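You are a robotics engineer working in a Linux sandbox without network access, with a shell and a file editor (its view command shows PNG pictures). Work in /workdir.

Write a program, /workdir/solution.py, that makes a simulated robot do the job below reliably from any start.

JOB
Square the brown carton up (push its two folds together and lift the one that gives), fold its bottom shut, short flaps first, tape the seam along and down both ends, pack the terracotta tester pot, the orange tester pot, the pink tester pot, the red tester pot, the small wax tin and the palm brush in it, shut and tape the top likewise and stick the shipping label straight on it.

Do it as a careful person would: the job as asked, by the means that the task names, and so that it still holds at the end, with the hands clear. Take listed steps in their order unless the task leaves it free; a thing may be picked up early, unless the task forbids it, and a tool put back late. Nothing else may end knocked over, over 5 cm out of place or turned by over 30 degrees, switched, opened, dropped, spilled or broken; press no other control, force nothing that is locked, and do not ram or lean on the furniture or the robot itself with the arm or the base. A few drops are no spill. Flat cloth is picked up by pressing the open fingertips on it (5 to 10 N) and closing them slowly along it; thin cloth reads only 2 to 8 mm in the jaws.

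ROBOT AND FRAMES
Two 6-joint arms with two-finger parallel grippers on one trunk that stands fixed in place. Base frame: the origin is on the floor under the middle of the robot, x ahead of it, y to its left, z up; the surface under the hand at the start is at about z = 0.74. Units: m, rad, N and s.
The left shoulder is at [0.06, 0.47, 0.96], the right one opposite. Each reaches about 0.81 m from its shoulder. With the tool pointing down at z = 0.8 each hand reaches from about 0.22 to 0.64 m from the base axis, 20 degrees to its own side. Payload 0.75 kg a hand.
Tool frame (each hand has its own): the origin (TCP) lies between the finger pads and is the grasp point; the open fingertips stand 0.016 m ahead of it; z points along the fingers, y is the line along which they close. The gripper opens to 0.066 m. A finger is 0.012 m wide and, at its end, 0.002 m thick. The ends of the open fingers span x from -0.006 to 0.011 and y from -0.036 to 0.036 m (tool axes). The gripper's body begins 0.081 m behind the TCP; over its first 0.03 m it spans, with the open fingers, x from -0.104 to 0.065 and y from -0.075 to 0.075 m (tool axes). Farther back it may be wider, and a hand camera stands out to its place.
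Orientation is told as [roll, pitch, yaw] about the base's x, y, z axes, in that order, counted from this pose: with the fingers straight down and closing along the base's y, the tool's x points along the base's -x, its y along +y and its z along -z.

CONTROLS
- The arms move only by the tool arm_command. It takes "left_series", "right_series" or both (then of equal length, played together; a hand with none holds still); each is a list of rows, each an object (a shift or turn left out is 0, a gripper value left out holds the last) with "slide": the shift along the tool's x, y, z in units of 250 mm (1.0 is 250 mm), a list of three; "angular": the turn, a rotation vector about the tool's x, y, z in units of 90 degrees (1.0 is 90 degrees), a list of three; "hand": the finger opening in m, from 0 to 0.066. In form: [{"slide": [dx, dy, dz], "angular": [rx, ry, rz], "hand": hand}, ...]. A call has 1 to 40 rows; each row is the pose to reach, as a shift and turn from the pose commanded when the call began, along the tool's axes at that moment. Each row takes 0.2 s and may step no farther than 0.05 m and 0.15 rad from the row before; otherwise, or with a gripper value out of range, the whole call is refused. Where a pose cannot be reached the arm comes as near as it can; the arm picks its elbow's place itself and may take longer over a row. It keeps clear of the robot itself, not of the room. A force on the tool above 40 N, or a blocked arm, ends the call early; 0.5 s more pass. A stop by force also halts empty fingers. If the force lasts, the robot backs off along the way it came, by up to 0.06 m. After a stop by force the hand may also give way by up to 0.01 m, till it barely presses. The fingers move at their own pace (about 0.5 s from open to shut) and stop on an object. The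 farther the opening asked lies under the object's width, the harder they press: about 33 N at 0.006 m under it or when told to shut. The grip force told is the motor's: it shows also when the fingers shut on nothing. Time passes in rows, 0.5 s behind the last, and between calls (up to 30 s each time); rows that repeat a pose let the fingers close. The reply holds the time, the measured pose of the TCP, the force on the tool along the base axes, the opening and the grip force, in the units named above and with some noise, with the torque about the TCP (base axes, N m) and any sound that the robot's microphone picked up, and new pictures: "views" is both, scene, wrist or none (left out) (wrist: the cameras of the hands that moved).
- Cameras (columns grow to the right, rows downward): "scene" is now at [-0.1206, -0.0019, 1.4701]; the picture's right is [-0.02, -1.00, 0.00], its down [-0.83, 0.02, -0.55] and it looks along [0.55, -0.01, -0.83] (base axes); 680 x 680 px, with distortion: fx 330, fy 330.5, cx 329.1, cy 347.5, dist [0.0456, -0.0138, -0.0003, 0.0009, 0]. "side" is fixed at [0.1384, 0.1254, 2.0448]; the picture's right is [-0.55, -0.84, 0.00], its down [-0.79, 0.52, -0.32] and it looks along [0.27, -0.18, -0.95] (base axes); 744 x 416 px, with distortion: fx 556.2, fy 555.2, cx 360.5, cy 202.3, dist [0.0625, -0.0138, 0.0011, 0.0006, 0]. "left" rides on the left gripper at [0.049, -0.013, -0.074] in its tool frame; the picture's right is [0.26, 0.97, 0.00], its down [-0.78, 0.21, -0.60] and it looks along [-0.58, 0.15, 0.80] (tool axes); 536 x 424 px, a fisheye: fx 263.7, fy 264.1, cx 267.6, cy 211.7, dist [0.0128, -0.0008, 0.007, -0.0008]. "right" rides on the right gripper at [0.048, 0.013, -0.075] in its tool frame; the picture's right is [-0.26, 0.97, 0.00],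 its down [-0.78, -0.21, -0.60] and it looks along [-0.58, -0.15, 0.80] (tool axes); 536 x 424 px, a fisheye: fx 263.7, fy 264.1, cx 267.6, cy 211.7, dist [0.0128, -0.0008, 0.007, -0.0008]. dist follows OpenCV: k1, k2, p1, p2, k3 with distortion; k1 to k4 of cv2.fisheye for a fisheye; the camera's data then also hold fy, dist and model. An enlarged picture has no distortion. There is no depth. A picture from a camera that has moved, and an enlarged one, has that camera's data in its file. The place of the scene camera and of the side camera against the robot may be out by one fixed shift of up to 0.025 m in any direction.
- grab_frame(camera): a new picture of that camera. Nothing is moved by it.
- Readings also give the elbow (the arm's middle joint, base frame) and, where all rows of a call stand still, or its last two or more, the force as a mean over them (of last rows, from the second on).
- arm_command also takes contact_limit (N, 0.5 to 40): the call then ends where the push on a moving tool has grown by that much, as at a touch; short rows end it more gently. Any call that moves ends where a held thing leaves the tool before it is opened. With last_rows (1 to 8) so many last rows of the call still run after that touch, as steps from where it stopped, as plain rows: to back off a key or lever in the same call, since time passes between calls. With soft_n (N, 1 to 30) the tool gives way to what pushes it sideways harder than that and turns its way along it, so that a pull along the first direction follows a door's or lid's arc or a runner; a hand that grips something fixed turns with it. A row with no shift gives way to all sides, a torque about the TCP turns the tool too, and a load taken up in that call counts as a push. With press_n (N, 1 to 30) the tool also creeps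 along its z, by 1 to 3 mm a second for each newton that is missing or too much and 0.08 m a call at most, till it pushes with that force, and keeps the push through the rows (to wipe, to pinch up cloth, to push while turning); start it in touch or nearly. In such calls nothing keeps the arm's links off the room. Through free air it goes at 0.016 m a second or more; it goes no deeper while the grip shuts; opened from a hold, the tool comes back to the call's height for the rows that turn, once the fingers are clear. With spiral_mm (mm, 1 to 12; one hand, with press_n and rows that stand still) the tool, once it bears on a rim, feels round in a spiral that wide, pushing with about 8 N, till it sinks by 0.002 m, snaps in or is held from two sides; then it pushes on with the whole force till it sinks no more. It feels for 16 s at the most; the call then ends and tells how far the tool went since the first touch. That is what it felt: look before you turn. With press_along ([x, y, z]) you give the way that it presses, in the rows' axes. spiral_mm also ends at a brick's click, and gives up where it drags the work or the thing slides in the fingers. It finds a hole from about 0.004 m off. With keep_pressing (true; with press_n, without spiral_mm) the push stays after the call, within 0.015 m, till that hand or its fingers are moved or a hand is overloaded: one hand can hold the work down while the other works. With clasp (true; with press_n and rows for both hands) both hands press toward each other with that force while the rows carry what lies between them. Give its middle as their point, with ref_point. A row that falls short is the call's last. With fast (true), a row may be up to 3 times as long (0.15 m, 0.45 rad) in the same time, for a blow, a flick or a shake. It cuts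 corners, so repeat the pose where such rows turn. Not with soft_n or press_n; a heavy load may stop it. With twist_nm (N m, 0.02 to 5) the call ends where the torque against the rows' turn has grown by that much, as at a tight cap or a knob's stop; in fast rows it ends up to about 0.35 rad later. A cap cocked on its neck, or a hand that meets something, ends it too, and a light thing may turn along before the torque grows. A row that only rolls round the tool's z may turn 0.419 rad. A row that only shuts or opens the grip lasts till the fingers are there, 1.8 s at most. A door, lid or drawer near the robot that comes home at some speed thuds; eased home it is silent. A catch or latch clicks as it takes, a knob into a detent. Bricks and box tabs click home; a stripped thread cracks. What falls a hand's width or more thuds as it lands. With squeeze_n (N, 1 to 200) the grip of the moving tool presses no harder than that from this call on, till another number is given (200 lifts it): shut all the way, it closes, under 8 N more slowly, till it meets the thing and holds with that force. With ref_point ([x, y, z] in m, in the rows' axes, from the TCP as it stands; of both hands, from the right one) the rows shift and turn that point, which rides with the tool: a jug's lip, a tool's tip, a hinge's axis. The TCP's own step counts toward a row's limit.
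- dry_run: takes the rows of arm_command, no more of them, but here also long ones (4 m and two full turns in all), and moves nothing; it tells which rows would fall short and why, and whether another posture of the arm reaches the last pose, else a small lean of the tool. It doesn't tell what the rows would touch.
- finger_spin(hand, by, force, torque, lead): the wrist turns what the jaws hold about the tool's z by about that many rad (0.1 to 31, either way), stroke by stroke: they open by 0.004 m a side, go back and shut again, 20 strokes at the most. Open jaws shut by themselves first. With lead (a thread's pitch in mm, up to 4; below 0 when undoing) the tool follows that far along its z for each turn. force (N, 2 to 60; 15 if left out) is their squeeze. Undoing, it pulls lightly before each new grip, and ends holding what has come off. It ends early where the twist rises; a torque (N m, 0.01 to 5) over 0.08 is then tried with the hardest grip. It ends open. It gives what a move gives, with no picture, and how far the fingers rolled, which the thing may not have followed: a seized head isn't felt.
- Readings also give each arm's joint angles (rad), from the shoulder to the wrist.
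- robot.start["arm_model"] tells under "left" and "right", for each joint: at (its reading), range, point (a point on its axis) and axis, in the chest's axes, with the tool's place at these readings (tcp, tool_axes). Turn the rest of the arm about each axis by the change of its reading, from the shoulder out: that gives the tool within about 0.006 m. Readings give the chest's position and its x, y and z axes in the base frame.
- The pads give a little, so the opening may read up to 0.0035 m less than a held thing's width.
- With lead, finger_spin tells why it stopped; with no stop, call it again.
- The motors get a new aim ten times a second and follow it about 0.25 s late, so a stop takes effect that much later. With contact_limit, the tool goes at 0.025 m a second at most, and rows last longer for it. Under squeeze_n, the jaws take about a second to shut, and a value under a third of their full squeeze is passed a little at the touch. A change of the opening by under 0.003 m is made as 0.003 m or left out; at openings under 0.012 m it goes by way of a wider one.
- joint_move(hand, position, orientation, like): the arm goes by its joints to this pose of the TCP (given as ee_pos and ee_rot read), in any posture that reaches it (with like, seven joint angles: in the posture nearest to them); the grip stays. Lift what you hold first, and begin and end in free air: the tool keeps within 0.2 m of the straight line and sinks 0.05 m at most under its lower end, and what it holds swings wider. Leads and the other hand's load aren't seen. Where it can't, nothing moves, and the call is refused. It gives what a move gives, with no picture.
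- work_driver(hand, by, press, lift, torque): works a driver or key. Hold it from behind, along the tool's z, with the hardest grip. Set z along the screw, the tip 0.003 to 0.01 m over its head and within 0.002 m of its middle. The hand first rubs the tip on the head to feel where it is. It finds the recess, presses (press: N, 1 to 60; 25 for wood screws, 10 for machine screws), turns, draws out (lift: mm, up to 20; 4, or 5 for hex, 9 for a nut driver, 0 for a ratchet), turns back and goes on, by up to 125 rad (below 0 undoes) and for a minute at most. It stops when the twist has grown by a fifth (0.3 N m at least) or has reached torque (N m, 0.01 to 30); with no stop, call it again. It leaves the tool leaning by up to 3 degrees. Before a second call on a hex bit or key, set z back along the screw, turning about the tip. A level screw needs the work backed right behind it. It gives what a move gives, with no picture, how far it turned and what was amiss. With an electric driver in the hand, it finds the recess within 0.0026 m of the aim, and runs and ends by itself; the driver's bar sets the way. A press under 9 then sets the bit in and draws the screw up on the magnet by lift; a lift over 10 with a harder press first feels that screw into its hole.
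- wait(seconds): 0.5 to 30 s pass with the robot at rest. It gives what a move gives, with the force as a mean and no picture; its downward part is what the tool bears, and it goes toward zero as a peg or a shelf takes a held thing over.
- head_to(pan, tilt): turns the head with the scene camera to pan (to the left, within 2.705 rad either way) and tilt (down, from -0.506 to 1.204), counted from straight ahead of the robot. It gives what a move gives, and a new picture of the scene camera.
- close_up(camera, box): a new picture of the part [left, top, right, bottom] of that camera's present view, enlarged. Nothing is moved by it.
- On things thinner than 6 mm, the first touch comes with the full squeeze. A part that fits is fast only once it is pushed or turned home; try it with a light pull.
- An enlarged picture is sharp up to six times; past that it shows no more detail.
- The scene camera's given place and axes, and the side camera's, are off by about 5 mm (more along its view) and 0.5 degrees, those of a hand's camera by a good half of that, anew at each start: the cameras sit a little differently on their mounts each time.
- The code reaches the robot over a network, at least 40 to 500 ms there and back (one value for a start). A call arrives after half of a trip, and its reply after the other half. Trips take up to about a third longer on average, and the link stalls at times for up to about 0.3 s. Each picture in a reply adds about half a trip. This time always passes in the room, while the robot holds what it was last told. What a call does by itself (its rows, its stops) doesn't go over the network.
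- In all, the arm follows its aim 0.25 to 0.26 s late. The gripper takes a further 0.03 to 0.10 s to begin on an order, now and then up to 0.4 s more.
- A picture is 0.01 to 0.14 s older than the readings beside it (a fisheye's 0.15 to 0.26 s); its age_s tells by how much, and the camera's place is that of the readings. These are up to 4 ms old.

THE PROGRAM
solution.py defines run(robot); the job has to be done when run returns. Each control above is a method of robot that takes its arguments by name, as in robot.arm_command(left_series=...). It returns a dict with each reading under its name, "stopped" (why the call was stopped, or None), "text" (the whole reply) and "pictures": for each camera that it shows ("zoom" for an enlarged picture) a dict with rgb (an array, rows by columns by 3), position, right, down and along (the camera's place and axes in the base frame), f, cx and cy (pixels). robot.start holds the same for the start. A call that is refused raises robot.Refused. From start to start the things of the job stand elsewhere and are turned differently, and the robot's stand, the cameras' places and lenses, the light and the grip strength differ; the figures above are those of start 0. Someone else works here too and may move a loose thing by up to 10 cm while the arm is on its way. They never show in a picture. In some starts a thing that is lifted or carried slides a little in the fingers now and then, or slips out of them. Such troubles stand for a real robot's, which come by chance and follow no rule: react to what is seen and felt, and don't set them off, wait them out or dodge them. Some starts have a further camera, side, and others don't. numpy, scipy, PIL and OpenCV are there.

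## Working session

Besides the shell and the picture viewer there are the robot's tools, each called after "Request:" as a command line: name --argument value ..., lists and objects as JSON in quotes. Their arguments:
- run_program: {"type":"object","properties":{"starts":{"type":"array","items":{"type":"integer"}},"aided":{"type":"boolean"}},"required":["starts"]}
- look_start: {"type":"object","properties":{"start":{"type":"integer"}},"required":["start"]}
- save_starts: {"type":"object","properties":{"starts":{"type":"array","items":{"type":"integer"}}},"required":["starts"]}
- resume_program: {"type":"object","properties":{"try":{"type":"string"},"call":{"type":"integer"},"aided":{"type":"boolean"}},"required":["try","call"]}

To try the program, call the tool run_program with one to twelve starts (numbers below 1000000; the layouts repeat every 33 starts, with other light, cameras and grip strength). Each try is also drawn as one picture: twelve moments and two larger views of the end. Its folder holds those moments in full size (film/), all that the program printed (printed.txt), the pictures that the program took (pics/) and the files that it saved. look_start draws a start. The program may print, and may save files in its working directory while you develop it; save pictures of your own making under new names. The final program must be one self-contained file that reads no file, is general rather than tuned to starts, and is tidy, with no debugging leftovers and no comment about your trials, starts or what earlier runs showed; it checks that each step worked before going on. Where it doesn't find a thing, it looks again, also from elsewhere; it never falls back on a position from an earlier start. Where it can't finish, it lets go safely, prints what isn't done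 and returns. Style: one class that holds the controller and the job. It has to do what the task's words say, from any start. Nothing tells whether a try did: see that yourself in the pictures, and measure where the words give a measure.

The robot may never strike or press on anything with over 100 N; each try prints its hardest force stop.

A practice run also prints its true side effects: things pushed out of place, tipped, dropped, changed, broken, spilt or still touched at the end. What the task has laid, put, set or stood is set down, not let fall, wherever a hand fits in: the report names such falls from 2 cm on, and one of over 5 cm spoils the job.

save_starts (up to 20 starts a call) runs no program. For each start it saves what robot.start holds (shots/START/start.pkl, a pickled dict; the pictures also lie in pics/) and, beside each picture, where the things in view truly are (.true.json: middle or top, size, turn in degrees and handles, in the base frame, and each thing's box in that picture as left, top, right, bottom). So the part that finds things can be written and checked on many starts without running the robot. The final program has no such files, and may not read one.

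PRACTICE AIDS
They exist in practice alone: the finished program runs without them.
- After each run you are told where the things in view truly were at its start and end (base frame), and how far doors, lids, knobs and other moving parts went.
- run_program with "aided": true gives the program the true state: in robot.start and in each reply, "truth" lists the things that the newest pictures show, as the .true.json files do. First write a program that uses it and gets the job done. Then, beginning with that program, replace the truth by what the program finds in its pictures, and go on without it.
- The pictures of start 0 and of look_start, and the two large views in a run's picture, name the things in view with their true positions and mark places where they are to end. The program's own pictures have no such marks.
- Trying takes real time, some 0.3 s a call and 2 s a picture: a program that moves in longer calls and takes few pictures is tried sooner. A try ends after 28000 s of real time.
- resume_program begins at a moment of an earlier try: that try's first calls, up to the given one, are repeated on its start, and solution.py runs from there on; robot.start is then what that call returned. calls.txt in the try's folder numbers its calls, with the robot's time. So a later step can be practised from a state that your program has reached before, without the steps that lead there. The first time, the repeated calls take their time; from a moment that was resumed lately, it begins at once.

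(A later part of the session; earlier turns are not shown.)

```bash
cd /workdir && cat src/50_square.py src/55_flaps.py src/60_tape.py
```

```text
    # ------------------------------------------------------------------ squaring the carton up

    def tip_of(self, hand):
        p, R = self.pose(hand)
        return p + R @ TIP

    def open_carton(self, poke):
        """Pushes the folds together, lifts the raised one, and bends the walls past square so that they stay."""
        along = about_z(self.flat[2])[:, 0]
        fold, shove, gap = vec(*self.flat[:2], TABLE) - (LENGTH + WIDTH) / 2 * along, 0.11, 0.03

        def left(d, z, tilt=20, push=None):
            return tipped(fold + d * along + z * Z, leaning(bearing(along), tilt), 0.04, push)

        def right(d, z, tilt=25, push=None, opening=gap):
            R = leaning(bearing(-along), tilt, 90)
            return tipped(fold + d * along + z * Z + R[:, 1] * np.sign(R[2, 1]) * gap / 2, R, opening, push)

        def corner(angle, inward, down=0.0, slid=0.0, **more):
            return right(slid + LENGTH - inward + WIDTH * cos(angle), WIDTH * sin(angle) + level - 0.0056 - down, **more)

        self.swing({"left": [left(-0.012, 0.1), left(-0.01, 0), left(shove, 0, 50)],
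                    "right": [right(0.392, 0.1), right(0.38, 0), right(0.33, 0.16), right(0.22, 0.12)]}, gap)
        self.follow({"left": [left(-0.012, 0.02), left(-0.01, 0.003)], "right": [right(0.39, 0.02), right(0.388, 0.004)]}, speed=0.08)
        self.follow({"left": [left(-0.01, 0.001, push=-3 * Z)], "right": [right(0.388, 0.001, push=-3 * Z)]}, speed=0.03)
        floor = self.tip_of("left")[2] - TABLE
        level = self.tip_of("right")[2] - TABLE - abs(self.pose("right")[1][2, 1]) * gap / 2 + poke
        self.follow({"left": [left(-0.01, floor, push=0), left(-0.004, floor)],
                     "right": [right(0.388, level, push=0), right(0.381, level)]}, speed=0.03)
        self.follow({"left": [left(0.004, floor)], "right": [corner(2, 0.042)]}, speed=0.04)
        self.follow({"right": [corner(9, 0.042), corner(16, 0.03), corner(24, 0.018), corner(35, 0.008), corner(45, 0.006),
                               corner(55, 0.006, 0.002)]}, speed=0.04)
        self.follow({"left": [left(slid - 0.002, floor + 0.009, tilt) for slid, tilt in
                              ((0, 22), (0.03, 30), (0.06, 38), (0.09, 46), (shove, 50))],
                     "right": [corner(angle, 0.004, down, slid) for angle, down, slid in
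                               ((56, 0.002, 0), (66, 0.004, 0.03), (76, 0.006, 0.06), (86, 0.006, 0.09), (95, 0.006, shove))]}, speed=0.05)
        self.follow({"right": [corner(100, 0.004, 0.006, shove, push=-6 * Z)]})
        self.follow({"left": [left(shove - 0.04, 0.02, 50), left(shove - 0.16, 0.2, 20)]})
        self.follow({"right": [corner(angle, -0.003, 0.006, shove, push=-push * Z)
                               for angle, push in ((110, 5), (120, 3), (127, 2), (133, 2))]}, speed=0.05)
        self.call("wait", seconds=30)
        self.follow({"right": [corner(angle, -0.003, 0.002, shove, push=0) for angle in (125, 115, 105)]
                     + [corner(98, -0.008, -0.01, shove, opening=0.05), corner(92, -0.02, -0.06, shove, opening=0.05)]}, speed=0.05)

    # ------------------------------------------------------------------ turning the carton

    def lay_down(self, to_centre, to_axis):
        """Clasps the box between level fingertips, off its middle so that its weight helps, and lays it on its far side."""
        def clasp(side, at, axis, angle, gap=0.0, push=CLASP, tilt=88):
            R = turn(axis, angle) @ leaning(bearing(-side * axis), tilt)
            spot = at + turn(axis, angle) @ (0.008 * Z - 0.057 * np.cross(Z, axis))
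            return tipped(spot + side * axis * (LENGTH / 2 + CARD + gap), R, 0.024, -side * axis * push)

        def midway(t):
            at = centre + t * (to_centre - centre)
            return vec(at[0], at[1], TABLE + 0.18), unit(self.axis + t * (to_axis - self.axis)), -75 * t

        centre = self.on_box(0, 0, -HEIGHT / 2)
        stages = [(0.15, [(centre + 0.1 * Z, self.axis, 0, 0.04, 0, 70), (centre, self.axis, 0, 0.02, 0)]),
                  (0.04, [(centre, self.axis, 0, 0, 0), (centre, self.axis, 0)]),
                  (0.08, [*(midway(t) for t in np.linspace(0, 1, 7)), (to_centre + 0.03 * Z, to_axis, -75)]),
                  (0.04, [(to_centre, to_axis, -85)]),
                  (0.04, [(to_centre, to_axis, -90, 0, 0), (to_centre, to_axis, -90, 0.025, 0)]),
                  (0.15, [(to_centre + 0.1 * Z, to_axis, -90, 0.04, 0)])]
        paths = {hand: [clasp(side, *step) for _, stage in stages for step in stage] for hand, side in zip(HANDS, (-1, 1))}
        self.swing(paths, 0.024)
        for speed, stage in stages:
            self.follow({hand: [path.pop(0) for _ in stage] for hand, path in paths.items()}, speed=speed, spin=0.4)

    def stand_up(self, centre, along, to_centre, to_along):
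        """Pinches the upper wall of the lying carton from its near end and stands it with that end up."""
        def hold(roll, at, axis, angle, out=0.0, opening=None, lean=0.0):
            R = turn(axis, angle)
            inward, top = R @ np.cross(Z, axis), R @ Z
            spot = at + top * (WIDTH + CARD) / 2 - inward * (HEIGHT / 2 - 0.01 + out) + axis * out * np.tan(np.radians(lean))
            return tipped(spot, frame(inward * cos(lean) - axis * sin(lean), roll * top), opening)

        def midway(t):
            at = centre + t * (to_centre - centre)
            return vec(at[0], at[1], TABLE + 0.17), unit(along + t * (to_along - along)), -90 * t

        stages = [(0.15, [(centre + 0.1 * Z, along, 0, 0.115), (centre, along, 0, 0.105, 0.04)]),
                  (0.08, [(centre, along, 0)]),
                  (0.1, [*(midway(t) for t in np.linspace(0, 1, 7)), (to_centre + 0.015 * Z, to_along, -90)]),
                  (0.03, [(to_centre, to_along, -90)]),
                  (0.1, [(to_centre, to_along, -90, 0.05, 0.03, 15), (to_centre, to_along, -90, 0.11, 0.03, 28)])]
        path = self.best_of("right", [[hold(roll, *step) for _, stage in stages for step in stage] for roll in (1, -1)])
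        self.swing({"right": path}, 0.04)
        for number, (speed, stage) in enumerate(stages):
            self.follow({"right": [path.pop(0) for _ in stage]}, speed=speed)
            if number in (1, 3):
                self.grip("right", 0.0 if number == 1 else 0.03)

    # ------------------------------------------------------------------ folding the flaps

    def on_box(self, along, across, up):
        """A point from the middle of the box's rim: toward its right end, toward its far side and upward."""
        return self.rim + along * self.axis + across * np.cross(Z, self.axis) + up * Z

    def on_flap(self, outward, angle, radius, aside=0.0):
        """A point on the outer face of the flap that is hinged toward outward, and the push that folds it."""
        long = abs(outward @ self.axis) < 0.5
        hinge = self.rim + (LONG_HINGE * outward if long else SHORT_HINGE * outward - 0.004 * Z)
        inward = slant(-outward, 90 - angle)
        moment = (1.4 if long else 1.0) * np.interp(angle, (0, 15, 90), (0, 0.17, 0.23))
        return hinge + radius * slant(-outward, 180 - angle) - CARD / 2 * inward + aside, moment / radius * inward

    def fold_short_flaps(self):
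        """Both hands fold a flap each; the right hand's open fingers end holding both down."""
        aside = 0.02 * np.cross(Z, self.axis)

        def left(angle, up=0.0):
            point, push = self.on_flap(-self.axis, angle, 0.068 - max(angle, 0) / 6000, aside)
            return reaching("left", point + (up + 0.003 * sin(angle)) * Z, 72 - max(angle, 0) * 0.09, 0.04, push)

        def right(angle, up=0.0):
            point, push = self.on_flap(self.axis, angle, 0.075, aside)
            R = turn(self.axis, -max(angle, 0) / 14) @ frame(slant(self.axis, max(angle, 0) / 16), -self.axis)
            return tipped(point + OPEN / 2 * R[:, 1] + up * Z, R, OPEN, push)

        self.approach({"left": [left(-20, 0.05), left(-8)], "right": [right(-8, 0.04), right(-8)]})
        self.follow({"left": [left(angle) for angle in (0, 15, 30, 45, 60, 75, 90, 96, 96)],
                     "right": [right(angle) for angle in (0, 15, 30, 45, 58, 68, 76, 85, 96)]}, speed=0.05)
        self.follow({"left": [reaching("left", self.on_box(-0.11, 0.01, 0.025), 63, push=0),
                              reaching("left", self.on_box(-0.17, -0.02, 0.06), 80, 0.03)],
                     "right": [(None, None, None, -5.5 * Z)] * 2})

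    def fold_long_flaps(self):
        """The left hand turns the near flap by its corner, the right hand pushes the far one and then both shut."""
        across, upright = np.cross(Z, self.axis), leaning(bearing(self.axis), 0)

        def left(angle, back=0.0, opening=None, push=None):
            R = turn(self.axis, -angle) @ leaning(bearing(self.axis), 80)
            point = self.on_flap(-across, angle, 0.064, -0.086 * self.axis)[0] + CARD / 2 * R[:, 1]
            return tipped(point - back * R[:, 2], R, opening, push)

        def right(angle, up=0.0):
            point, push = self.on_flap(across, angle, np.interp(angle, (0, 60, 90), (0.073, 0.066, 0.05)), -0.01 * self.axis)
            return tipped(point - OPEN / 2 * across + up * Z, upright, OPEN, push)

        self.follow({"left": [left(0, 0.05, 0.03), left(0)]}, speed=0.1)
        self.grip("left", 0.0)
        self.follow({"left": [left(angle, push=-3 * Z) for angle in (15, 30)]}, speed=0.05)
        self.follow({"left": [left(angle, push=-3 * Z) for angle in (45, 55)]}, speed=0.05)
        self.follow({"right": [(self.aim["right"][0] + 0.02 * Z + 0.008 * across, None, 0.05, 0),
                               tipped(self.on_box(0.02, 0.04, 0.1), leaning(bearing(self.axis) + 90, 0))],
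                     "left": [left(60), left(65)]})
        self.follow({"right": [right(-8, 0.03), right(-8)]})
        for angles in ((0, 15, 30), (45, 60, 68)):
            steps = [right(angle) for angle in angles]
            self.follow({"right": steps, "left": [left(65, push=-3 * Z - step[3] * [1, 1, 0] * 0.7) for step in steps]}, speed=0.05)
        self.follow({"left": [left(65, 0, 0.012, 0), left(65, 0.004), left(65, 0.06)]}, speed=0.08)
        self.follow({"right": [tipped(self.on_box(-0.01, 0, 0.002), upright, OPEN, -12 * Z)]}, speed=0.04)

    # ------------------------------------------------------------------ taping

    def hold_seam(self):
        """The left hand takes the shut flaps over from the right one, and they walk along till it is near the middle."""
        def left(along, up, push=None, tilt=52):
            return reaching("left", self.on_box(along, 0, up), tilt, 0.05, push)

        def right(along, up, push=None):
            return tipped(self.on_box(along, 0, up), leaning(bearing(self.axis), 0), OPEN, push)

        self.follow({"left": [left(-0.15, 0.04, tilt=80), left(-0.13, 0.04, tilt=58), left(-0.085, 0.012)]}, speed=0.08)
        self.follow({"left": [left(-0.085, 0.003, -8 * Z)]}, speed=0.03)
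        self.follow({"right": [right(-0.01, 0.015, 0), right(0.06, 0.015), right(0.06, 0.003, -8 * Z)]}, speed=0.08)
        self.follow({"left": [left(-0.085, 0.015, 0), left(-0.03, 0.015), left(-0.03, 0.003, -12 * Z)]}, speed=0.08)
        self.follow({"right": [right(0.06, 0.02, 0), right(0.16, 0.1)]})

    def take_gun(self):
        roller, G = self.gun
        R = G @ leaning(0, 30)
        tips = roller + G @ GUN_GRIP
        self.approach({"right": [tipped(tips + 0.14 * Z, R), tipped(tips + 0.02 * Z - 0.03 * R[:, 2], R, 0.05)]}, 0.05)
        self.make_up("right")
        self.follow({"right": [tipped(tips, R)]}, speed=0.06)
        self.make_up("right")
        self.grip("right", 0.0)
        self.hold_gun(GUN_GRIP + vec(0.003, -0.0035, -0.004), leaning(0, 37.5))
        self.ease("right")
        self.shift("right", 0.16 * Z, speed=0.08)

    def hold_gun(self, tips, R):
        """Notes where the fingertips are and how the hand is turned, in the gun's axes."""
        self.in_hand = (tips - R @ TIP, R)
        self.contact["right"] = -R.T @ self.in_hand[0]

    def gun_at(self, along, up, lean, push=None, across=0.0):
        """A waypoint that has the roller on the seam's line and the handle leaning toward the box's right end."""
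        nose = slant(-self.axis, lean)
        G = np.stack([nose, np.cross(np.cross(self.axis, Z), nose), np.cross(self.axis, Z)], axis=1)
        return self.on_box(along, across, up) + G @ self.in_hand[0], G @ self.in_hand[1], None, push

    def flip_wrist(self, to):
        """Takes the right wrist through its straight posture to a waypoint while the roller stays in its place."""
        start, roller = self.q["right"], self.contact["right"]
        end = next(q for q in postures("right", *to[:2]) if q[4] * start[4] < 0)
        places = [p + R @ roller for p, R in (self.aim["right"], to[:2])]
        steps, q = [], start
        for t in np.linspace(0, 1, 25)[1:]:
            wrist = (start + t * (end - start))[3:]

            def miss(arm):
                p, R = arm_chain("right", np.r_[arm, wrist])[:2]
                return p + R @ roller - places[0] - t * (places[1] - places[0])

            q = np.r_[least_squares(miss, q[:3]).x, wrist]
            steps.append(q)
        self.lead_joints("right", steps, spin=0.3)

    def roll(self, *path, speed=0.04):
        """Leads the roller through places (along, up) with a lean and a push (toward the left end, downward)."""
        return self.follow({"right": [self.gun_at(along, up, lean, -leftward * self.axis - down * Z)
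                                      for along, up, lean, leftward, down in path]}, speed=speed)

    def start_strip(self):
        """Sticks the tape on the right end, and rolls it up and over the edge till it holds the flaps."""
        self.swing({"right": [self.gun_at(0.2, 0.03, 50), self.gun_at(0.13, -TAPE_DOWN, 50), self.gun_at(0.04, 0.02, 20)]})
        self.roll((ON_END + 0.015, 0.01 - TAPE_DOWN, 50, 0, 0), speed=0.1)
        self.make_up("right")
        self.roll((ON_END, 0.01 - TAPE_DOWN, 50, 2.5, 0))
        self.roll((ON_END, -0.005, 45, 2.5, 0), (ON_END - 0.008, ON_TOP, 38, 2, 0))
        self.roll((0.1, ON_TOP, 28, 1.5, 2))
        self.roll((0.08, ON_TOP, 22, 1, 4), (0.03, ON_TOP, 20, 0.5, 4))

    def finish_strip(self):
        """Rolls the tape on along the seam and down the left end, where the gun's blade cuts it."""
        def holding(up, push=None):
            return tipped(self.on_box(-0.06, 0.058, up), leaning(bearing(self.axis) - 41, 60), 0.01, push)

        self.follow({"left": [reaching("left", self.on_box(-0.035, 0, 0.02), 52, push=0),
                              reaching("left", self.on_box(-0.12, 0.04, 0.06), 45)]})
        self.approach({"left": [holding(0.03), holding(0.003, -10 * Z)]}, speed=0.05)
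        self.roll((0.03, ON_TOP + 0.02, 20, 0, 0))
        self.flip_wrist(self.gun_at(0.03, ON_TOP + 0.02, -20))
        self.roll((0.04, ON_TOP + 0.01, -20, 0, 0))
        self.make_up("right")
        self.roll((0.04, ON_TOP, -20, 0, 4), (-0.04, ON_TOP, -30, 0.5, 4))
        self.roll((-0.1, ON_TOP, -48, 0.5, 3))
        self.roll((0.005 - ON_END, ON_TOP - 0.002, -55, 0, 1.5), (-ON_END, -0.002, -60, -2, 1), (-ON_END, -0.01, -62, -5, 1))
        self.roll((-ON_END, -TAPE_DOWN, -62, -5, 1))
        self.roll((-ON_END, -TAPE_DOWN, -36, -3, 0))
        self.roll((-ON_END - 0.03, 0.01 - TAPE_DOWN, -36, 0, 0), (-ON_END - 0.03, 0.06, -30, 0, 0), (0.03, 0.08, -20, 0, 0), speed=0.1)
        self.follow({"left": [holding(0.03, 0)]})
        self.swing({"left": [PARKED["left"]]})
        self.flip_wrist(self.gun_at(0.04, 0.08, 20))

    def put_gun_back(self):
        roller, G = self.gun
        p, R = roller + G @ self.in_hand[0], G @ self.in_hand[1]
        self.roll((0.2, 0.06, 40, 0, 0), speed=0.15)
        self.swing({"right": [(p + 0.16 * Z, R)]})
        self.swing({"right": [(p + 0.03 * Z, R), (p, R)]}, speed=0.1)
        self.contact["right"] = TIP
        self.make_up("right")
        self.move("right", p - 0.002 * Z, speed=0.03)
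        self.grip("right", 0.05)
        self.ease("right")
        self.move("right", p + 0.015 * Z - 0.03 * R[:, 2])
        self.swing({"right": [(p + 0.16 * Z, R)]})
```

```bash
cd /workdir && cat src/65_pack.py exp/dev.py exp/e49.py b.sh l.sh exp/e42.py exp/e20.py
```

```text
    # ------------------------------------------------------------------ packing

    def obstacles(self, but=None):
        found = [block(place, TABLE + THINGS[name][1], THINGS[name][0] / 2) for name, place in self.things.items() if name != but]
        return found + list(self.fixtures.values())

    def holding(self, name, foot, R, up=0.0, opening=None):
        """A waypoint that has the pads near the top of a thing which stands on a point."""
        return foot + (THINGS[name][1] - 0.007 + up) * Z - R @ PAD, R, opening

    @staticmethod
    def gape(name):
        return min(OPEN, THINGS[name][0] + 0.015)

    def grasps(self, hand, name, foot, tilts, rise):
        """The tool's axes with which a hand can come down on a thing and lift it, the best first."""
        rated, others = [], self.obstacles(name)
        for toward, tilt in itertools.product(range(-180, 180, 6), tilts):
            R = leaning(toward, tilt)
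            path = [self.holding(name, foot, R, up) for up in (rise, 0)]
            reach = min((path_margin(hand, q, path) for q in postures(hand, *path[0][:2])[:1]), default=-1.0)
            room = clearance(hand_points(*path[1][:2], self.gape(name)), others) if reach > 0.03 else 0.0
            if room > 0.002:
                aside = abs(wrap(toward - bearing(foot - SHOULDER[hand])))
                rated.append((min(room, 0.02) / 0.02 + min(reach, 0.2) / 0.4 - aside / 400 - tilt / 200, R))
        return [R for _, R in sorted(rated, key=lambda entry: -entry[0])]

    def pick(self, hand, name, R, rise):
        foot = self.things[name]
        self.approach({hand: [self.holding(name, foot, R, rise), self.holding(name, foot, R, 0.035)]}, self.gape(name))
        self.make_up(hand)
        self.follow({hand: [self.holding(name, foot, R)]}, speed=0.06)
        self.grip(hand, 0.0, squeeze_n=15)
        self.ease(hand)
        self.follow({hand: [self.holding(name, foot, R, rise)]})
        return abs(self.opening(hand) - THINGS[name][0]) < 0.008

    def put(self, hand, name, foot, R, rise):
        self.swing({hand: [self.holding(name, foot, R, up) for up in (rise, 0)]}, speed=0.15, arch=max(0.13 - rise, 0))
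        self.make_up(hand)
        self.follow({hand: [self.holding(name, foot, R, 0.03)]}, speed=0.08)
        self.make_up(hand)
        self.follow({hand: [self.holding(name, foot, R, 0.003)]}, speed=0.04)
        self.grip(hand, THINGS[name][0] + 0.009, squeeze_n=200)
        self.follow({hand: [self.holding(name, foot, R, rise)]}, speed=0.1)
        self.ease(hand)

    def shift_thing(self, name, spots):
        """Sets a thing on the first of the spots that a hand can take it to."""
        for spot, hand, tilt in itertools.product(spots, HANDS, (15, 30, 36, 42, 48)):
            taking = self.grasps(hand, name, self.things[name], [tilt], 0.07)
            putting = taking and self.grasps(hand, name, spot, [tilt], 0.07)
            if putting:
                self.pick(hand, name, taking[0], 0.07)
                self.put(hand, name, spot, putting[0], 0.07)
                self.things[name] = spot
                return self.park(hand)
        raise RuntimeError(f"no hand can move the {name} aside")

    def pack(self):
        self.fixtures["box"] = block(self.rim, self.rim[2] + FLAP, CARD, (LENGTH / 2, WIDTH / 2), self.axis)
        rise, places = HEIGHT + FLAP + 0.02, list(PLACES)
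        while self.things:
            name = min(self.things, key=lambda name: np.linalg.norm(self.things[name] - SHOULDER["right"]) + (name == "wax tin" and len(places) > 4))
            if not self.grasps("right", name, self.things[name], [PACKING_TILT], rise):
                self.park("right")
                self.shift_thing(name, [vec(0.34, 0.06, TABLE)])
            self.pick("right", name, self.grasps("right", name, self.things[name], [PACKING_TILT], rise)[0], rise)
            along, across, toward = places.pop(0)
            foot = self.on_box(along, across, TABLE - self.rim[2] + (0.018 if name == "wax tin" else FLOOR))
            self.put("right", name, foot, leaning(bearing(self.axis) + toward, PACKING_TILT), rise)
            del self.things[name]

import json, pickle, time
DRY=False
np.set_printoptions(precision=3,suppress=True,linewidth=170)
def log(*a):
    with open('log.txt','a') as f: f.write(' '.join(str(x) for x in a)+'\n')
class Dev(CartonJob):
    SKIP=('robot','now','T','watch','follow','approach','roll')
    watch=None
    def follow(s,*a,**k):
        r=super().follow(*a,**k)
        if s.watch: s.zoom(*s.watch)
        if getattr(s,'rolling',0) and 'right' in a[0]: roller(s)
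        return r
    quiet=False
    def __init__(s,robot):
        s.n=0; s.T={}
        super().__init__(robot)
        if RESUME:
            d=pickle.loads(RESUME); s.__dict__.update(d); s.quiet=False
            if 'q' not in d: s.q={h:postures(h,*s.aim[h])[0] for h in HANDS}
    def dump(s):
        d={k:v for k,v in s.__dict__.items() if k not in s.SKIP}
        def strip(v):
            if isinstance(v,dict): return {k:(strip(x) if k!='rgb' else np.zeros(x.shape[:2]+(0,),np.uint8)) for k,x in v.items() if k!='smooth'}
            return v
        with open('state.pk','ab') as f: pickle.dump((s.n,pickle.dumps(strip(d))),f)
    def call(s,name,**a):
        s.dump()
        r=super().call(name,**a); s.n+=1
        if r.get('truth') is not None and r.get('pictures'): s.T={t['name'].replace('brown carton ',''):t for t in r['truth']}
        return r
    def play(s,rows,**o):
        ok=super().play(rows,**o); L=s.now
        if ok:
            with open('joints.pk','ab') as f:
                for h in HANDS: pickle.dump((h,h in rows,arm_joints(h,*s.sent[h],s.q[h]),s.joints(h),s.way[h],L[h+'_force'],L[h+'_moment'],s.push[h],s.contact[h] is not TIP,s.sent[h],s.read_pose(h)),f)
        if not s.quiet or not ok:
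          for h in rows:
            p,R=s.pose(h)
            log(f"#{s.n} t={L['time_s']:.0f} {h[0]} tip={p+R@TIP} d={np.round(s.held_back(h)*1000).astype(int)} dR={np.round(np.degrees(rotvec(R@s.aim[h][1].T))).astype(int)} F={np.round(L[h+'_force']).astype(int)} o={L[h+'_opening']*1000:.1f} g={L[h+'_grasp_force']:.0f}")
        extra=[l[:200] for l in L['text'].split('\n') if not l.startswith(('time_s','left_','right_','chest','head pan','left joints','right joints','stops so'))]
        if extra: log('   ',extra)
        return ok
    def set_joints(s,h):
        j=s.joints(h); t=s.now['time_s']; q=s.q[h]; super().set_joints(h); far=np.abs(j+s.offsets[h]-q).max()
        if far>.2 or not s.quiet: log(f"#{s.n} joints {h[0]} by {far:.2f} in {s.now['time_s']-t:.1f}s",np.round(s.held_back(h)*1000).astype(int),np.round(np.degrees(rotvec(s.pose(h)[1]@s.aim[h][1].T)),1),s.now['stopped'] or '')
    def zoom(s,P,size):
        v=s.look_close(np.array(P,float),size); s.truth(); return v
    def truth(s):
        T=getattr(s,'T',{})
        log(f'  @{s.n}',' | '.join(f"{n} {t.get('centre',t.get('top'))} y{t.get('yaw')} t{t.get('tilt')}" for n,t in T.items() if n in('brown carton','red tape gun')),'|',
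            ' '.join(f"{n[0].upper()}{n.split()[1][0]}={t['now']:.0f}" for n,t in sorted(T.items()) if 'now' in t and n.split()[0] in('left','right','front','back')))
def tip(P,R,o=None,side=0,push=None): return (np.array(P,float)-R@(TIP+Y*side*(o or 0)/2),R,o,push)
def run(robot):
    b=Dev(robot)
    try: script(b)
    except Exception:
        import traceback; log('\n'.join(l for l in traceback.format_exc().split('\n') if 'solution.py' in l or l[:1].isalpha())[-600:])
    b.dump()
def camdown(h,t): return leaning(h,t)
def camup(h,t): return camdown(h,t)@turn(Z,180)
def flatframe(b):
    e=about_z(b.flat[2])[:,0]; n=np.cross(e,Z); L=vec(*b.flat[:2],0.74)-0.19*e
    return L,e,n,(lambda d,w,z:L+d*e+w*n+z*Z)
def trueflat(b):
    if DRY: return
    if 'brown carton' in b.T: t=b.T['brown carton']; c=vec(*t['centre'][:2],.74)
    else: t=b.T['inside']; c=vec(*t['top'][:2],.74)+0.045*heading(t['yaw']+90)
    yaw=t['yaw']
    ax=[v['axis'] for k,v in b.T.items() if k.endswith('wall')]
    if ax: yaw=yaw+wrap(bearing(ax[0])+90-yaw,180)
    b.flat=vec(*(c+.08*heading(yaw))[:2],np.radians(yaw))
def angle(b):
    for k,s in (('left wall',1),('right wall',1),('back wall',-1)):
        if k in b.T: return b.T[k]['now'] if s>0 else 180-b.T[k]['now']
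def tz(b,h): return b.pose(h)[0]+b.pose(h)[1]@TIP
def truebox(b,lying,default):
    "centre and long axis of the squared tube from the truth"
    if DRY: return default
    T=b.T; fl=[k for k in T if k.startswith(('back','front')) and k.endswith('flap')]
    e=unit(vec(*T[fl[0]]['axis'][:2],0)); e=e if e[1]<0 else -e; m=np.cross(Z,e)
    if lying:
        t=T.get('back wall'); t=t if t and t['centre'][2]>.85 else T['brown carton']
        a=angle(b); c=vec(*t['centre'][:2],.74+.0834)
        if t is T.get('back wall'): c=c-e*.08*cos(a)
        return c,e
    P=[vec(*T[k]['pivot']) for k in fl]; S=[T[k] for k in T if k.startswith(('left','right')) and k.endswith('flap')]
    top=lambda t:t['pivot'][2]>.80 and t['pivot'][2]>max(x['pivot'][2] for x in S)-.03
    return None
def dumpT(b):
    for k,t in b.T.items():
        if 'wall' in k or 'flap' in k or k in('brown carton','inside'): log('    ',k,t.get('centre',t.get('top')),t.get('pivot',''),t.get('axis',''),t.get('now',''))
def setbox(b,end='bottom'):
    "rim centre and axis of the standing box from the truth"
    if DRY: return
    T=b.T; F={k.split()[0]:t for k,t in T.items() if k.endswith(end+' flap')}
    t=F.get('front') or F.get('back'); e=unit(vec(*t['axis'][:2],0)); e=e if e@b.axis>0 else -e; m=np.cross(Z,e)
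    Lg=[vec(*F[k]['pivot']) for k in('front','back') if k in F]; S=[vec(*F[k]['pivot']) for k in('left','right') if k in F]
    est=[p-m*LONG_HINGE*np.sign((p-b.rim)@m) for p in Lg]+[p-e*SHORT_HINGE*np.sign((p-b.rim)@e)+.004*Z for p in S]
    c=np.mean(est,axis=0); log('  box',c,round(bearing(e),1),'moved',np.round((c-b.rim)@np.array([e,m,Z]).T*1000),'n',len(est)); b.rim,b.axis=c,e
def truegun(b,c=(0.515,-0.417),yaw=10):
    t=b.T.get('red tape gun')
    if t: c,yaw=t['centre'],t['yaw']
    G=turn(Z,yaw); b.gun=(vec(c[0],c[1],GUN_LEVEL)+G@vec(.1385,-.0525,0),G)
def roller(b):
    p,R=b.pose('right'); G=R@b.in_hand[1].T; r=p-G@b.in_hand[0]
    A=np.array([b.axis,np.cross(Z,b.axis),Z]); t=b.T.get('red tape gun')
    log('    roller',np.round(A@(r-b.rim)*1000),'gun true-model',t and np.round(A@(t['centre']-r+G@vec(.1385,-.0525,0))*1000),'axis',np.round(np.degrees(A@G[:,2])))
def inhand(b,t=37.5,z=-.021):
    R=leaning(0,t); b.in_hand=(vec(-.178,.031,z)-R@TIP,R); b.contact['right']=-R.T@b.in_hand[0]
def truehand(b):
    "in-hand pose from the truth while the gun is about level"
    t=b.T.get('red tape gun')
    if not t: return
    G=turn(Z,t['yaw'])@turn(Y,t['tilt']); r=vec(*t['centre'])+G@vec(.1385,-.0525,0); p,R=b.pose('right')
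    Rh=G.T@R; tips=G.T@(p+R@TIP-r); log('  in hand',np.round(tips*1000),np.round(np.degrees(rotvec(Rh@leaning(0,37.5).T)),1)); b.hold_gun(tips,Rh)
NAMES={'terracotta tester pot':'terracotta pot','orange tester pot':'orange pot','pink tester pot':'pink pot','red tester pot':'red pot','small wax tin':'wax tin','palm brush':'palm brush'}
def truethings(b):
    for k,n in NAMES.items():
        if k in b.T: log('    ',n,b.T[k]['centre'],b.T[k].get('tilt'))
def script(b):
    b.quiet=True; W=(vec(.40,-.12,.9),.55)


    b.things={n:vec(*p,TABLE) for n,p in {'terracotta pot':(.656,.117),'orange pot':(.316,.181),'pink pot':(.449,.139),'red pot':(.467,.268),'wax tin':(.548,.328),'palm brush':(.35,.31)}.items()}
    b.fixtures={'feeder':block((.66,.225),.815,0,(.06,.06))}
    put=b.put; b.SKIP+=('put','SKIP')
    def myput(hand,name,foot,R,rise):
        log('put',hand,name,foot,round(b.opening(hand),4)); b.quiet=hand=='left'
        put(hand,name,foot,R,rise); b.quiet=True
        if hand=='right': b.zoom(vec(.4,-.18,.85),.4); truethings(b); setbox(b,'top')
    b.put=myput
    b.pack(); b.park(); b.zoom(vec(.4,-.18,.85),.4); truethings(b); setbox(b,'top')
#!/bin/bash
# b.sh expfile [run[_startN] call]
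cd /workdir
python3 - "$@" <<'P'
import sys,pickle,glob
a=sys.argv[1:]; R=None
if len(a)>1:
    r=a[1].split('_'); d=glob.glob(f'runs/{int(r[0]):03d}_'+('start'+r[1] if len(r)>1 else '*'))[0]; n=int(a[2])
    with open(d+'/state.pk','rb') as f:
        while True:
            try: k,s=pickle.load(f)
            except EOFError: break
            if k==n: R=s
    assert R; print(d,n)
src=''.join(open(f).read() for f in sorted(glob.glob('src/[0-8]*.py')))
open('solution.py','w').write(src+f'\nRESUME={R!r}\n'+open('exp/dev.py').read()+open('exp/'+a[0]+'.py').read())
P
[ -n "$2" ] && python3 tools/dry.py
#!/bin/bash
# l.sh [width] [tail]: logs of the newest run
cd /workdir; n=$(ls runs | tail -1 | cut -c1-3)
for d in runs/${n}_*; do echo "== $d"; cut -c1-${1:-190} $d/log.txt | tail -${2:-200}; done
def script(b):
    self=b; b.quiet=True; b.contact=dict.fromkeys(HANDS,TIP)
    c,e=vec(.426,-.161,.823),heading(-73.2)
    b.stand_up(c,e,vec(.395,-.19,.74+.131),heading(-59))
    b.park(); b.rim,b.axis=vec(.398,-.186,.922),heading(-59); W=(vec(.40,-.19,.92),.45)
    b.zoom(*W); setbox(b)
    b.fold_short_flaps(); b.zoom(*W); setbox(b)
    b.fold_long_flaps(); b.zoom(*W); setbox(b); b.quiet=False
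    b.hold_seam(); b.zoom(*W); setbox(b); b.zoom(vec(.45,-.4,.8),.4); truegun(b)
    b.take_gun(); b.zoom(vec(.5,-.4,.92),.4); roller(b)
    b.watch=W; b.rolling=True
    b.tape_seam()
def script(b):
    L,e,n,at=flatframe(b); C=vec(.42,-.1,.8)
    RL=camdown(-55,15); RR=camdown(40,10)
    y0=np.degrees(b.flat[2]); y1=-72; M0=vec(*b.flat[:2],.74); M1=vec(.345,.045,.74)+.19*heading(y1)
    def pts(t,z=0,push=None):
        M=M0+t*(M1-M0); e=heading(y0+t*(y1-y0))
        return {'left':tip(M-.14*e+(.009+z)*Z,RL,0.0,0,push),'right':tip(M+.10*e+(.011+z)*Z,RR,0.0,0,push)}
    seq=lambda *P:{h:[p[h] for p in P] for h in HANDS}
    b.swing({h:p[:2] for h,p in pts(0,.08).items()},0.0)
    b.follow(seq(pts(0,.005)),speed=0.1)
    b.follow(seq(pts(0,0,-6*Z),*[pts(t) for t in np.linspace(0,1,6)[1:]]),speed=0.06)
    b.follow({h:[(b.aim[h][0]-b.held_back(h)*[1,1,0],None)] for h in HANDS},speed=0.04)
    b.follow({h:[(b.pose(h)[0],None,None,0),(b.pose(h)[0]+.08*Z,None)] for h in HANDS})
    b.zoom(C,0.6)
    if DRY: b.T['brown carton']=dict(centre=M1-.08*heading(y1),yaw=y1)
    t=b.T['inside'] if 'inside' in b.T else b.T['brown carton']; e=heading(t['yaw']); 
    c=vec(*t['top'][:2],.74)+0.045*heading(t['yaw']+90) if 'top' in t else vec(*t['centre'][:2],.74)
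    b.flat=vec(*(c+.08*e)[:2],np.radians(t['yaw'])); log(b.flat,M1)
    L,e,n,at=flatframe(b); w=0; o=0.04
    RL=camdown(bearing(e),20); RR=camdown(bearing(-e),25)
    b.swing({'left':tip(at(-.012,w,.1),RL)[:2],'right':tip(at(.392,w,.1),RR)[:2]},o)
    b.follow({'left':[tip(at(-.010,w,.003),RL)],'right':[tip(at(.39,w,.004),RR)]},speed=0.08)
    b.follow({'left':[tip(at(-.004,w,.001),RL,push=-3*Z)],'right':[tip(at(.384,w,.003),RR)]},speed=0.03)
    b.follow({'left':[(None,None)],'right':[(None,None)]},rest=10,clasp=True,press_n=14); log(b.now['text'][:200], [k for k in b.now])
    arc=lambda a,push=None:tip(at(.224+.16*np.cos(np.radians(a)),w,.16*np.sin(np.radians(a))-.002),RR,push=push)
    for a0,a1,F in((2,20,14),(20,50,5)):
        b.follow({'left':[(None,None)]*3,'right':[arc(a) for a in np.linspace(a0,a1,4)[1:]]},speed=0.03,clasp=True,press_n=F)
        b.zoom(C,0.6)
```

```bash
cd /workdir && cat src/20_see.py; cat tools/lib.py
```

```text
# ---------------------------------------------------------------------- pictures
# A view is a picture's dict with two more entries: the camera's true place "p" and axes "R".

def project(view, points):
    c = (np.asarray(points, float) - view["p"]) @ view["R"]
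    k, model = view.get("dist"), view.get("model")
    if model == "fisheye":
        r = np.hypot(c[..., 0], c[..., 1]) + 1e-12
        t = np.arctan2(r, c[..., 2])
        x, y = (c[..., i] / r * t * (1 + k[0] * t ** 2 + k[1] * t ** 4 + k[2] * t ** 6 + k[3] * t ** 8) for i in (0, 1))
    else:
        x, y = (c[..., i] / np.maximum(c[..., 2], 1e-4) for i in (0, 1))
        if model:
            r2 = np.minimum(x * x + y * y, 2.5)
            g = 1 + k[0] * r2 + k[1] * r2 ** 2 + k[4] * r2 ** 3
            x, y = x * g + 2 * k[2] * x * y + k[3] * (r2 + 2 * x * x), y * g + k[2] * (r2 + 2 * y * y) + 2 * k[3] * x * y
    return np.stack([view["cx"] + view["f"] * x, view["cy"] + view.get("fy", view["f"]) * y], axis=-1)


def sample(image, uv):
    """The image's values at pixel places, not-a-number outside it."""
    uv = np.asarray(uv, np.float32)
    flat = uv.reshape(-1, 2)
    flat = np.pad(flat, ((0, -len(flat) % 256), (0, 0))).reshape(-1, 256, 2)
    values = cv2.remap(image, flat, None, cv2.INTER_LINEAR, borderValue=(np.nan,) * 4)
    return values.reshape(-1, *image.shape[2:])[:uv.size // 2].reshape(uv.shape[:-1] + image.shape[2:])


def level_grid(x0, x1, y0, y1, z, step):
    xs, ys = np.meshgrid(np.arange(x0, x1, step), np.arange(y0, y1, step), indexing="ij")
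    return np.stack([xs, ys, np.full_like(xs, z)], axis=-1)


def smooth(view):
    if "smooth" not in view:
        view["smooth"] = cv2.GaussianBlur(view["rgb"].astype(np.float32), (0, 0), 0.7)
    return view["smooth"]


def warmth(rgb):
    return (rgb[..., 0] - rgb[..., 2]) / (rgb.sum(axis=-1) + 20)


def edge_normals(view, points, along, outward):
    """Pixel places of points on edges, and the picture's directions across these edges."""
    uv = project(view, points)
    normals = (project(view, points + 0.001 * along) - uv)[:, ::-1] * [1, -1]
    normals /= np.linalg.norm(normals, axis=1, keepdims=True) + 1e-9
    side = np.einsum("ij,ij->i", project(view, points + 0.001 * outward) - uv, normals)
    return uv, normals * np.where(side < 0, -1, 1)[:, None]


def peaks(strength, steps):
    """For each row: where it is greatest, between the steps, and how great."""
    rows = np.arange(len(strength))
    best = np.clip(strength.argmax(axis=1), 2, strength.shape[1] - 3)
    near = np.clip(strength[rows[:, None], best[:, None] + np.arange(-2, 3)], 0, None) ** 2 + 1e-9
    return (near * steps[best[:, None] + np.arange(-2, 3)]).sum(axis=1) / near.sum(axis=1), strength[rows, best]


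def flat_outline():
    """Points round the flat carton: place from its middle, outward direction, lowest and highest level."""
    half, rim, rows = (LENGTH + WIDTH) / 2, HEIGHT / 2 + FLAP, []
    for side in (-1, 1):
        rows += [(d, side * rim, 0, side, np.nan, CARD if d < 0 else FLAT_TOP)
                 for d in np.arange(0.012 - half, half - 0.006, 0.006) if not -0.04 < d < -0.02]
        rows += [(side * (half - SLOT / 2 * (abs(w) > HEIGHT / 2)), w, side, 0,
                  *((FLAT_TOP - 2 * CARD, FLAT_TOP) if side > 0 else (0, 2 * CARD)))
                 for w in np.arange(-0.12, 0.121, 0.006) if abs(abs(w) - HEIGHT / 2) > 0.007]
    rows = np.array(rows)
    rows[(rows[:, 3] != 0) & (rows[:, 0] > -0.03), 5] = FLAT_TOP
    return rows


def flat_edges(view, place, reach):
    """Matches the flat carton's outline: points in its own axes, the pixels found for them, the edges' normals."""
    rows, axes = flat_outline(), about_z(place[2])
    middle = vec(place[0], place[1], TABLE)
    outward = np.c_[rows[:, 2:4], np.zeros(len(rows))] @ axes.T
    facing = np.einsum("ij,ij->i", view["p"] - middle - rows[:, :2] @ axes[:, :2].T, outward) > 0
    own = np.c_[rows[:, :2], np.where(facing, rows[:, 4], rows[:, 5])]
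    sharp = np.isfinite(own[:, 2])
    own[~sharp, 2] = rows[~sharp, 5] if reach > 12 else 0
    uv, normals = edge_normals(view, middle + own @ axes.T, np.cross(Z, outward), outward)
    steps = np.arange(-reach - 2, reach + 2.01, 0.5)
    colours = sample(smooth(view), uv[:, None] + steps[None, :, None] * normals[:, None])
    warm, light = warmth(colours), colours.sum(axis=-1)
    fall = np.nan_to_num(warm[:, :-4] - warm[:, 4:], nan=-1)
    fall[~(light[:, 4:] > 0.4 * light[:, :-4])] = -1
    across, strength = peaks(fall, steps[2:-2])
    good = (strength > 0.05) & (sharp | (reach > 12))
    return own[good], (uv + across[:, None] * normals)[good], normals[good]


def find_flat(view):
    """The flat carton's middle and the heading (rad) from its low fold to its raised one; None if not in view."""
    step = 0.003
    grid = level_grid(0.1, 0.9, -0.75, 0.45, TABLE + 0.01, step)
    top = np.nan_to_num(sample(smooth(view), project(view, grid)))
    tone = top / table_colour(view)
    brown = ((warmth(tone * 100) > 0.1) & (np.abs(tone[..., 1] / (tone.mean(axis=-1) + 1e-6) - 1) < 0.08)
             & (tone.mean(axis=-1) > 0.6)).astype(np.float32)
    reach = np.arange(-90, 91) * step
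    best = (0.0, None)
    for yaw in np.radians(np.arange(-180, 0, 3.0)):
        u, v = (np.abs(reach[:, None] * a[0] + reach[None] * a[1]) for a in about_z(yaw).T[:2])
        beyond = np.maximum(u - (LENGTH + WIDTH) / 2, v - HEIGHT / 2 - FLAP)
        shape = (np.where(beyond < 0, 1, np.where(beyond < 0.02, -1, 0)) / np.sum(beyond < 0)).astype(np.float32)
        score = cv2.filter2D(brown, -1, shape, borderType=cv2.BORDER_CONSTANT)
        if score.max() > best[0]:
            best = (score.max(), vec(*grid.reshape(-1, 3)[score.argmax(), :2], yaw))
    if best[0] < 0.6:
        return None
    place, axes = best[1], about_z(best[1][2])
    along = np.arange(-0.05, 0.0501, 0.001)
    across = np.r_[-0.12:-0.06:0.005, 0.06:0.12:0.005]
    strips = vec(*place[:2], TABLE + FLAT_TOP) + along[:, None, None] * axes[:, 0] + across[None, :, None] * axes[:, 1]
    light = np.nan_to_num(sample(smooth(view), project(view, strips))).sum(axis=-1).mean(axis=1)
    dip = cv2.blur(light[None], (25, 1))[0] - cv2.blur(light[None], (5, 1))[0]
    if dip[along > 0.02].max() > dip[along < -0.02].max():
        place[2] += np.pi
    return place


def table_colour(view):
    """The bare table's colour: the commonest one on the part of it before the robot."""
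    colours = sample(smooth(view), project(view, level_grid(0.25, 0.68, -0.72, 0.2, TABLE, 0.006))).reshape(-1, 3)
    colours = colours[np.isfinite(colours).all(axis=1)]
    light = colours.sum(axis=1)
    colours = colours[light > 0.5 * np.median(light)]
    warm = warmth(colours)
    return np.median(colours[warm < np.percentile(warm, 35)], axis=0)


def misplacement(hand, q, offsets):
    """The turn and shift that take what rides on a hand from where it is read to where it is."""
    (p, R), (true_p, true_R) = arm_chain(hand, q)[:2], arm_chain(hand, q + offsets)[:2]
    return true_R @ R.T, true_p - true_R @ R.T @ p


def set_place(view, offsets, mounts):
    """Gives a view its camera's true place, from the joints' offsets and the cameras' seats on their mounts."""
    camera = view["camera"]
    u, _, v = np.linalg.svd(np.array([view["right"], view["down"], view["along"]]).T)
    p, R = np.array(view["position"]) + u @ v @ mounts[camera][:3], u @ v
    if camera in HANDS:
        twist, shift = misplacement(camera, view["q"], offsets[camera])
        p, R = twist @ p + shift, twist @ R
    view["p"], view["R"] = p, R @ Rotation.from_rotvec(mounts[camera][3:]).as_matrix()
    return view


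def finger_edges(view, offsets, reach):
    """Matches the ends of the open fingers in their hand's picture: tool points, pixels found, normals."""
    own, along, outward = [], [], []
    for side in (-1, 1):
        corners = FINGER_END * [1, side, 1]
        for a, b, count in ((corners[0], corners[1], 8), (corners[2], corners[3], 4), (corners[3], corners[4], 8)):
            own += [a + t * (b - a) for t in np.linspace(0.15, 0.85, count)]
            along += [unit(b - a)] * count
            outward += [unit((a + b) / 2 - corners.mean(axis=0))] * count
    p, R = arm_chain(view["camera"], view["q"] + offsets[view["camera"]])[:2]
    uv, normals = edge_normals(view, p + np.array(own) @ R.T, np.array(along) @ R.T, np.array(outward) @ R.T)
    steps = np.arange(-reach - 2, reach + 2.01, 0.5)
    light = sample(smooth(view), uv[:, None] + steps[None, :, None] * normals[:, None]).sum(axis=-1)
    across, strength = peaks(np.nan_to_num(light[:, 4:] - light[:, :-4]) * (light[:, :-4] < 200), steps[2:-2])
    good = strength > 70
    return np.array(own)[good], (uv + across[:, None] * normals)[good], normals[good]


def calibrate(views, place):
    """Fits the flat carton's place, the joints' offsets and the cameras' seats to the carton and the fingers."""
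    seat, joints = [0.002, 0.002, 0.003] + [0.005] * 3, [0.04, 0.01, 0.012, 0.07, 0.05, 0.06]
    spread = np.array([0.03, 0.03, 0.05] + joints * 2 + seat * 2 + [0.02] * 3 + [0.009] * 3)
    on_hands = [view for view in views if view["camera"] in HANDS]

    def unpack(x):
        at, offsets = place + x[:3], dict(zip(HANDS, x[3:15].reshape(2, 6)))
        mounts = dict(zip(HANDS + ("scene",), x[15:].reshape(3, 6)))
        for view in views:
            set_place(view, offsets, mounts)
        return at, offsets, mounts

    def misses(x):
        at, offsets, _ = unpack(x)
        frames = [(vec(at[0], at[1], TABLE), about_z(at[2]))] * len(views)
        frames += [arm_chain(view["camera"], view["q"] + offsets[view["camera"]])[:2] for view in on_hands]
        return [np.einsum("ij,ij->i", project(view, p + own @ R.T) - found, normals)
                for view, (p, R), (own, found, normals) in zip(views + on_hands, frames, matches)]

    def cost(x):
        miss = np.concatenate(misses(x)) / tolerance
        return np.r_[np.sign(miss) * tolerance * np.sqrt(np.log1p(miss ** 2)), 3 * x / spread]

    x = np.zeros(len(spread))
    for reach in (50, 35, 18, 8, 4):
        at, offsets, _ = unpack(x)
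        matches = [flat_edges(view, at, reach) for view in views]
        matches += [finger_edges(view, offsets, min(reach, 14)) for view in on_hands]
        tolerance = reach / (2 if reach > 20 else 4)
        x = least_squares(cost, x, x_scale=spread, max_nfev=12).x
    return (*unpack(x), [int(np.sum(np.abs(miss) < 1.5)) for miss in misses(x)[:len(views)]])
import glob,json,pickle,sys,os,time
for f in sorted(glob.glob('/workdir/src/[0-8]*.py')): pass
exec(''.join(open(f).read() for f in sorted(glob.glob('/workdir/src/[0-8]*.py'))))
np.set_printoptions(precision=3,suppress=True,linewidth=170)
def plain(pic):
    v=dict(pic); v['p']=np.array(pic['position'],float); u,_,w=np.linalg.svd(np.array([pic['right'],pic['down'],pic['along']],float).T); v['R']=u@w; return v
def loadview(path):
    path=path.replace('.png',''); d=json.load(open(path+'.json')); d['rgb']=cv2.imread(path+'.png')[...,::-1].copy(); return plain(d)
def truth(s):
    T={}
    for f in sorted(glob.glob(f'/workdir/shots/{s}/pics/*.true.json')):
        for t in json.load(open(f))['things']: T[t['name'].replace('brown carton ','')]=t
    return T
```

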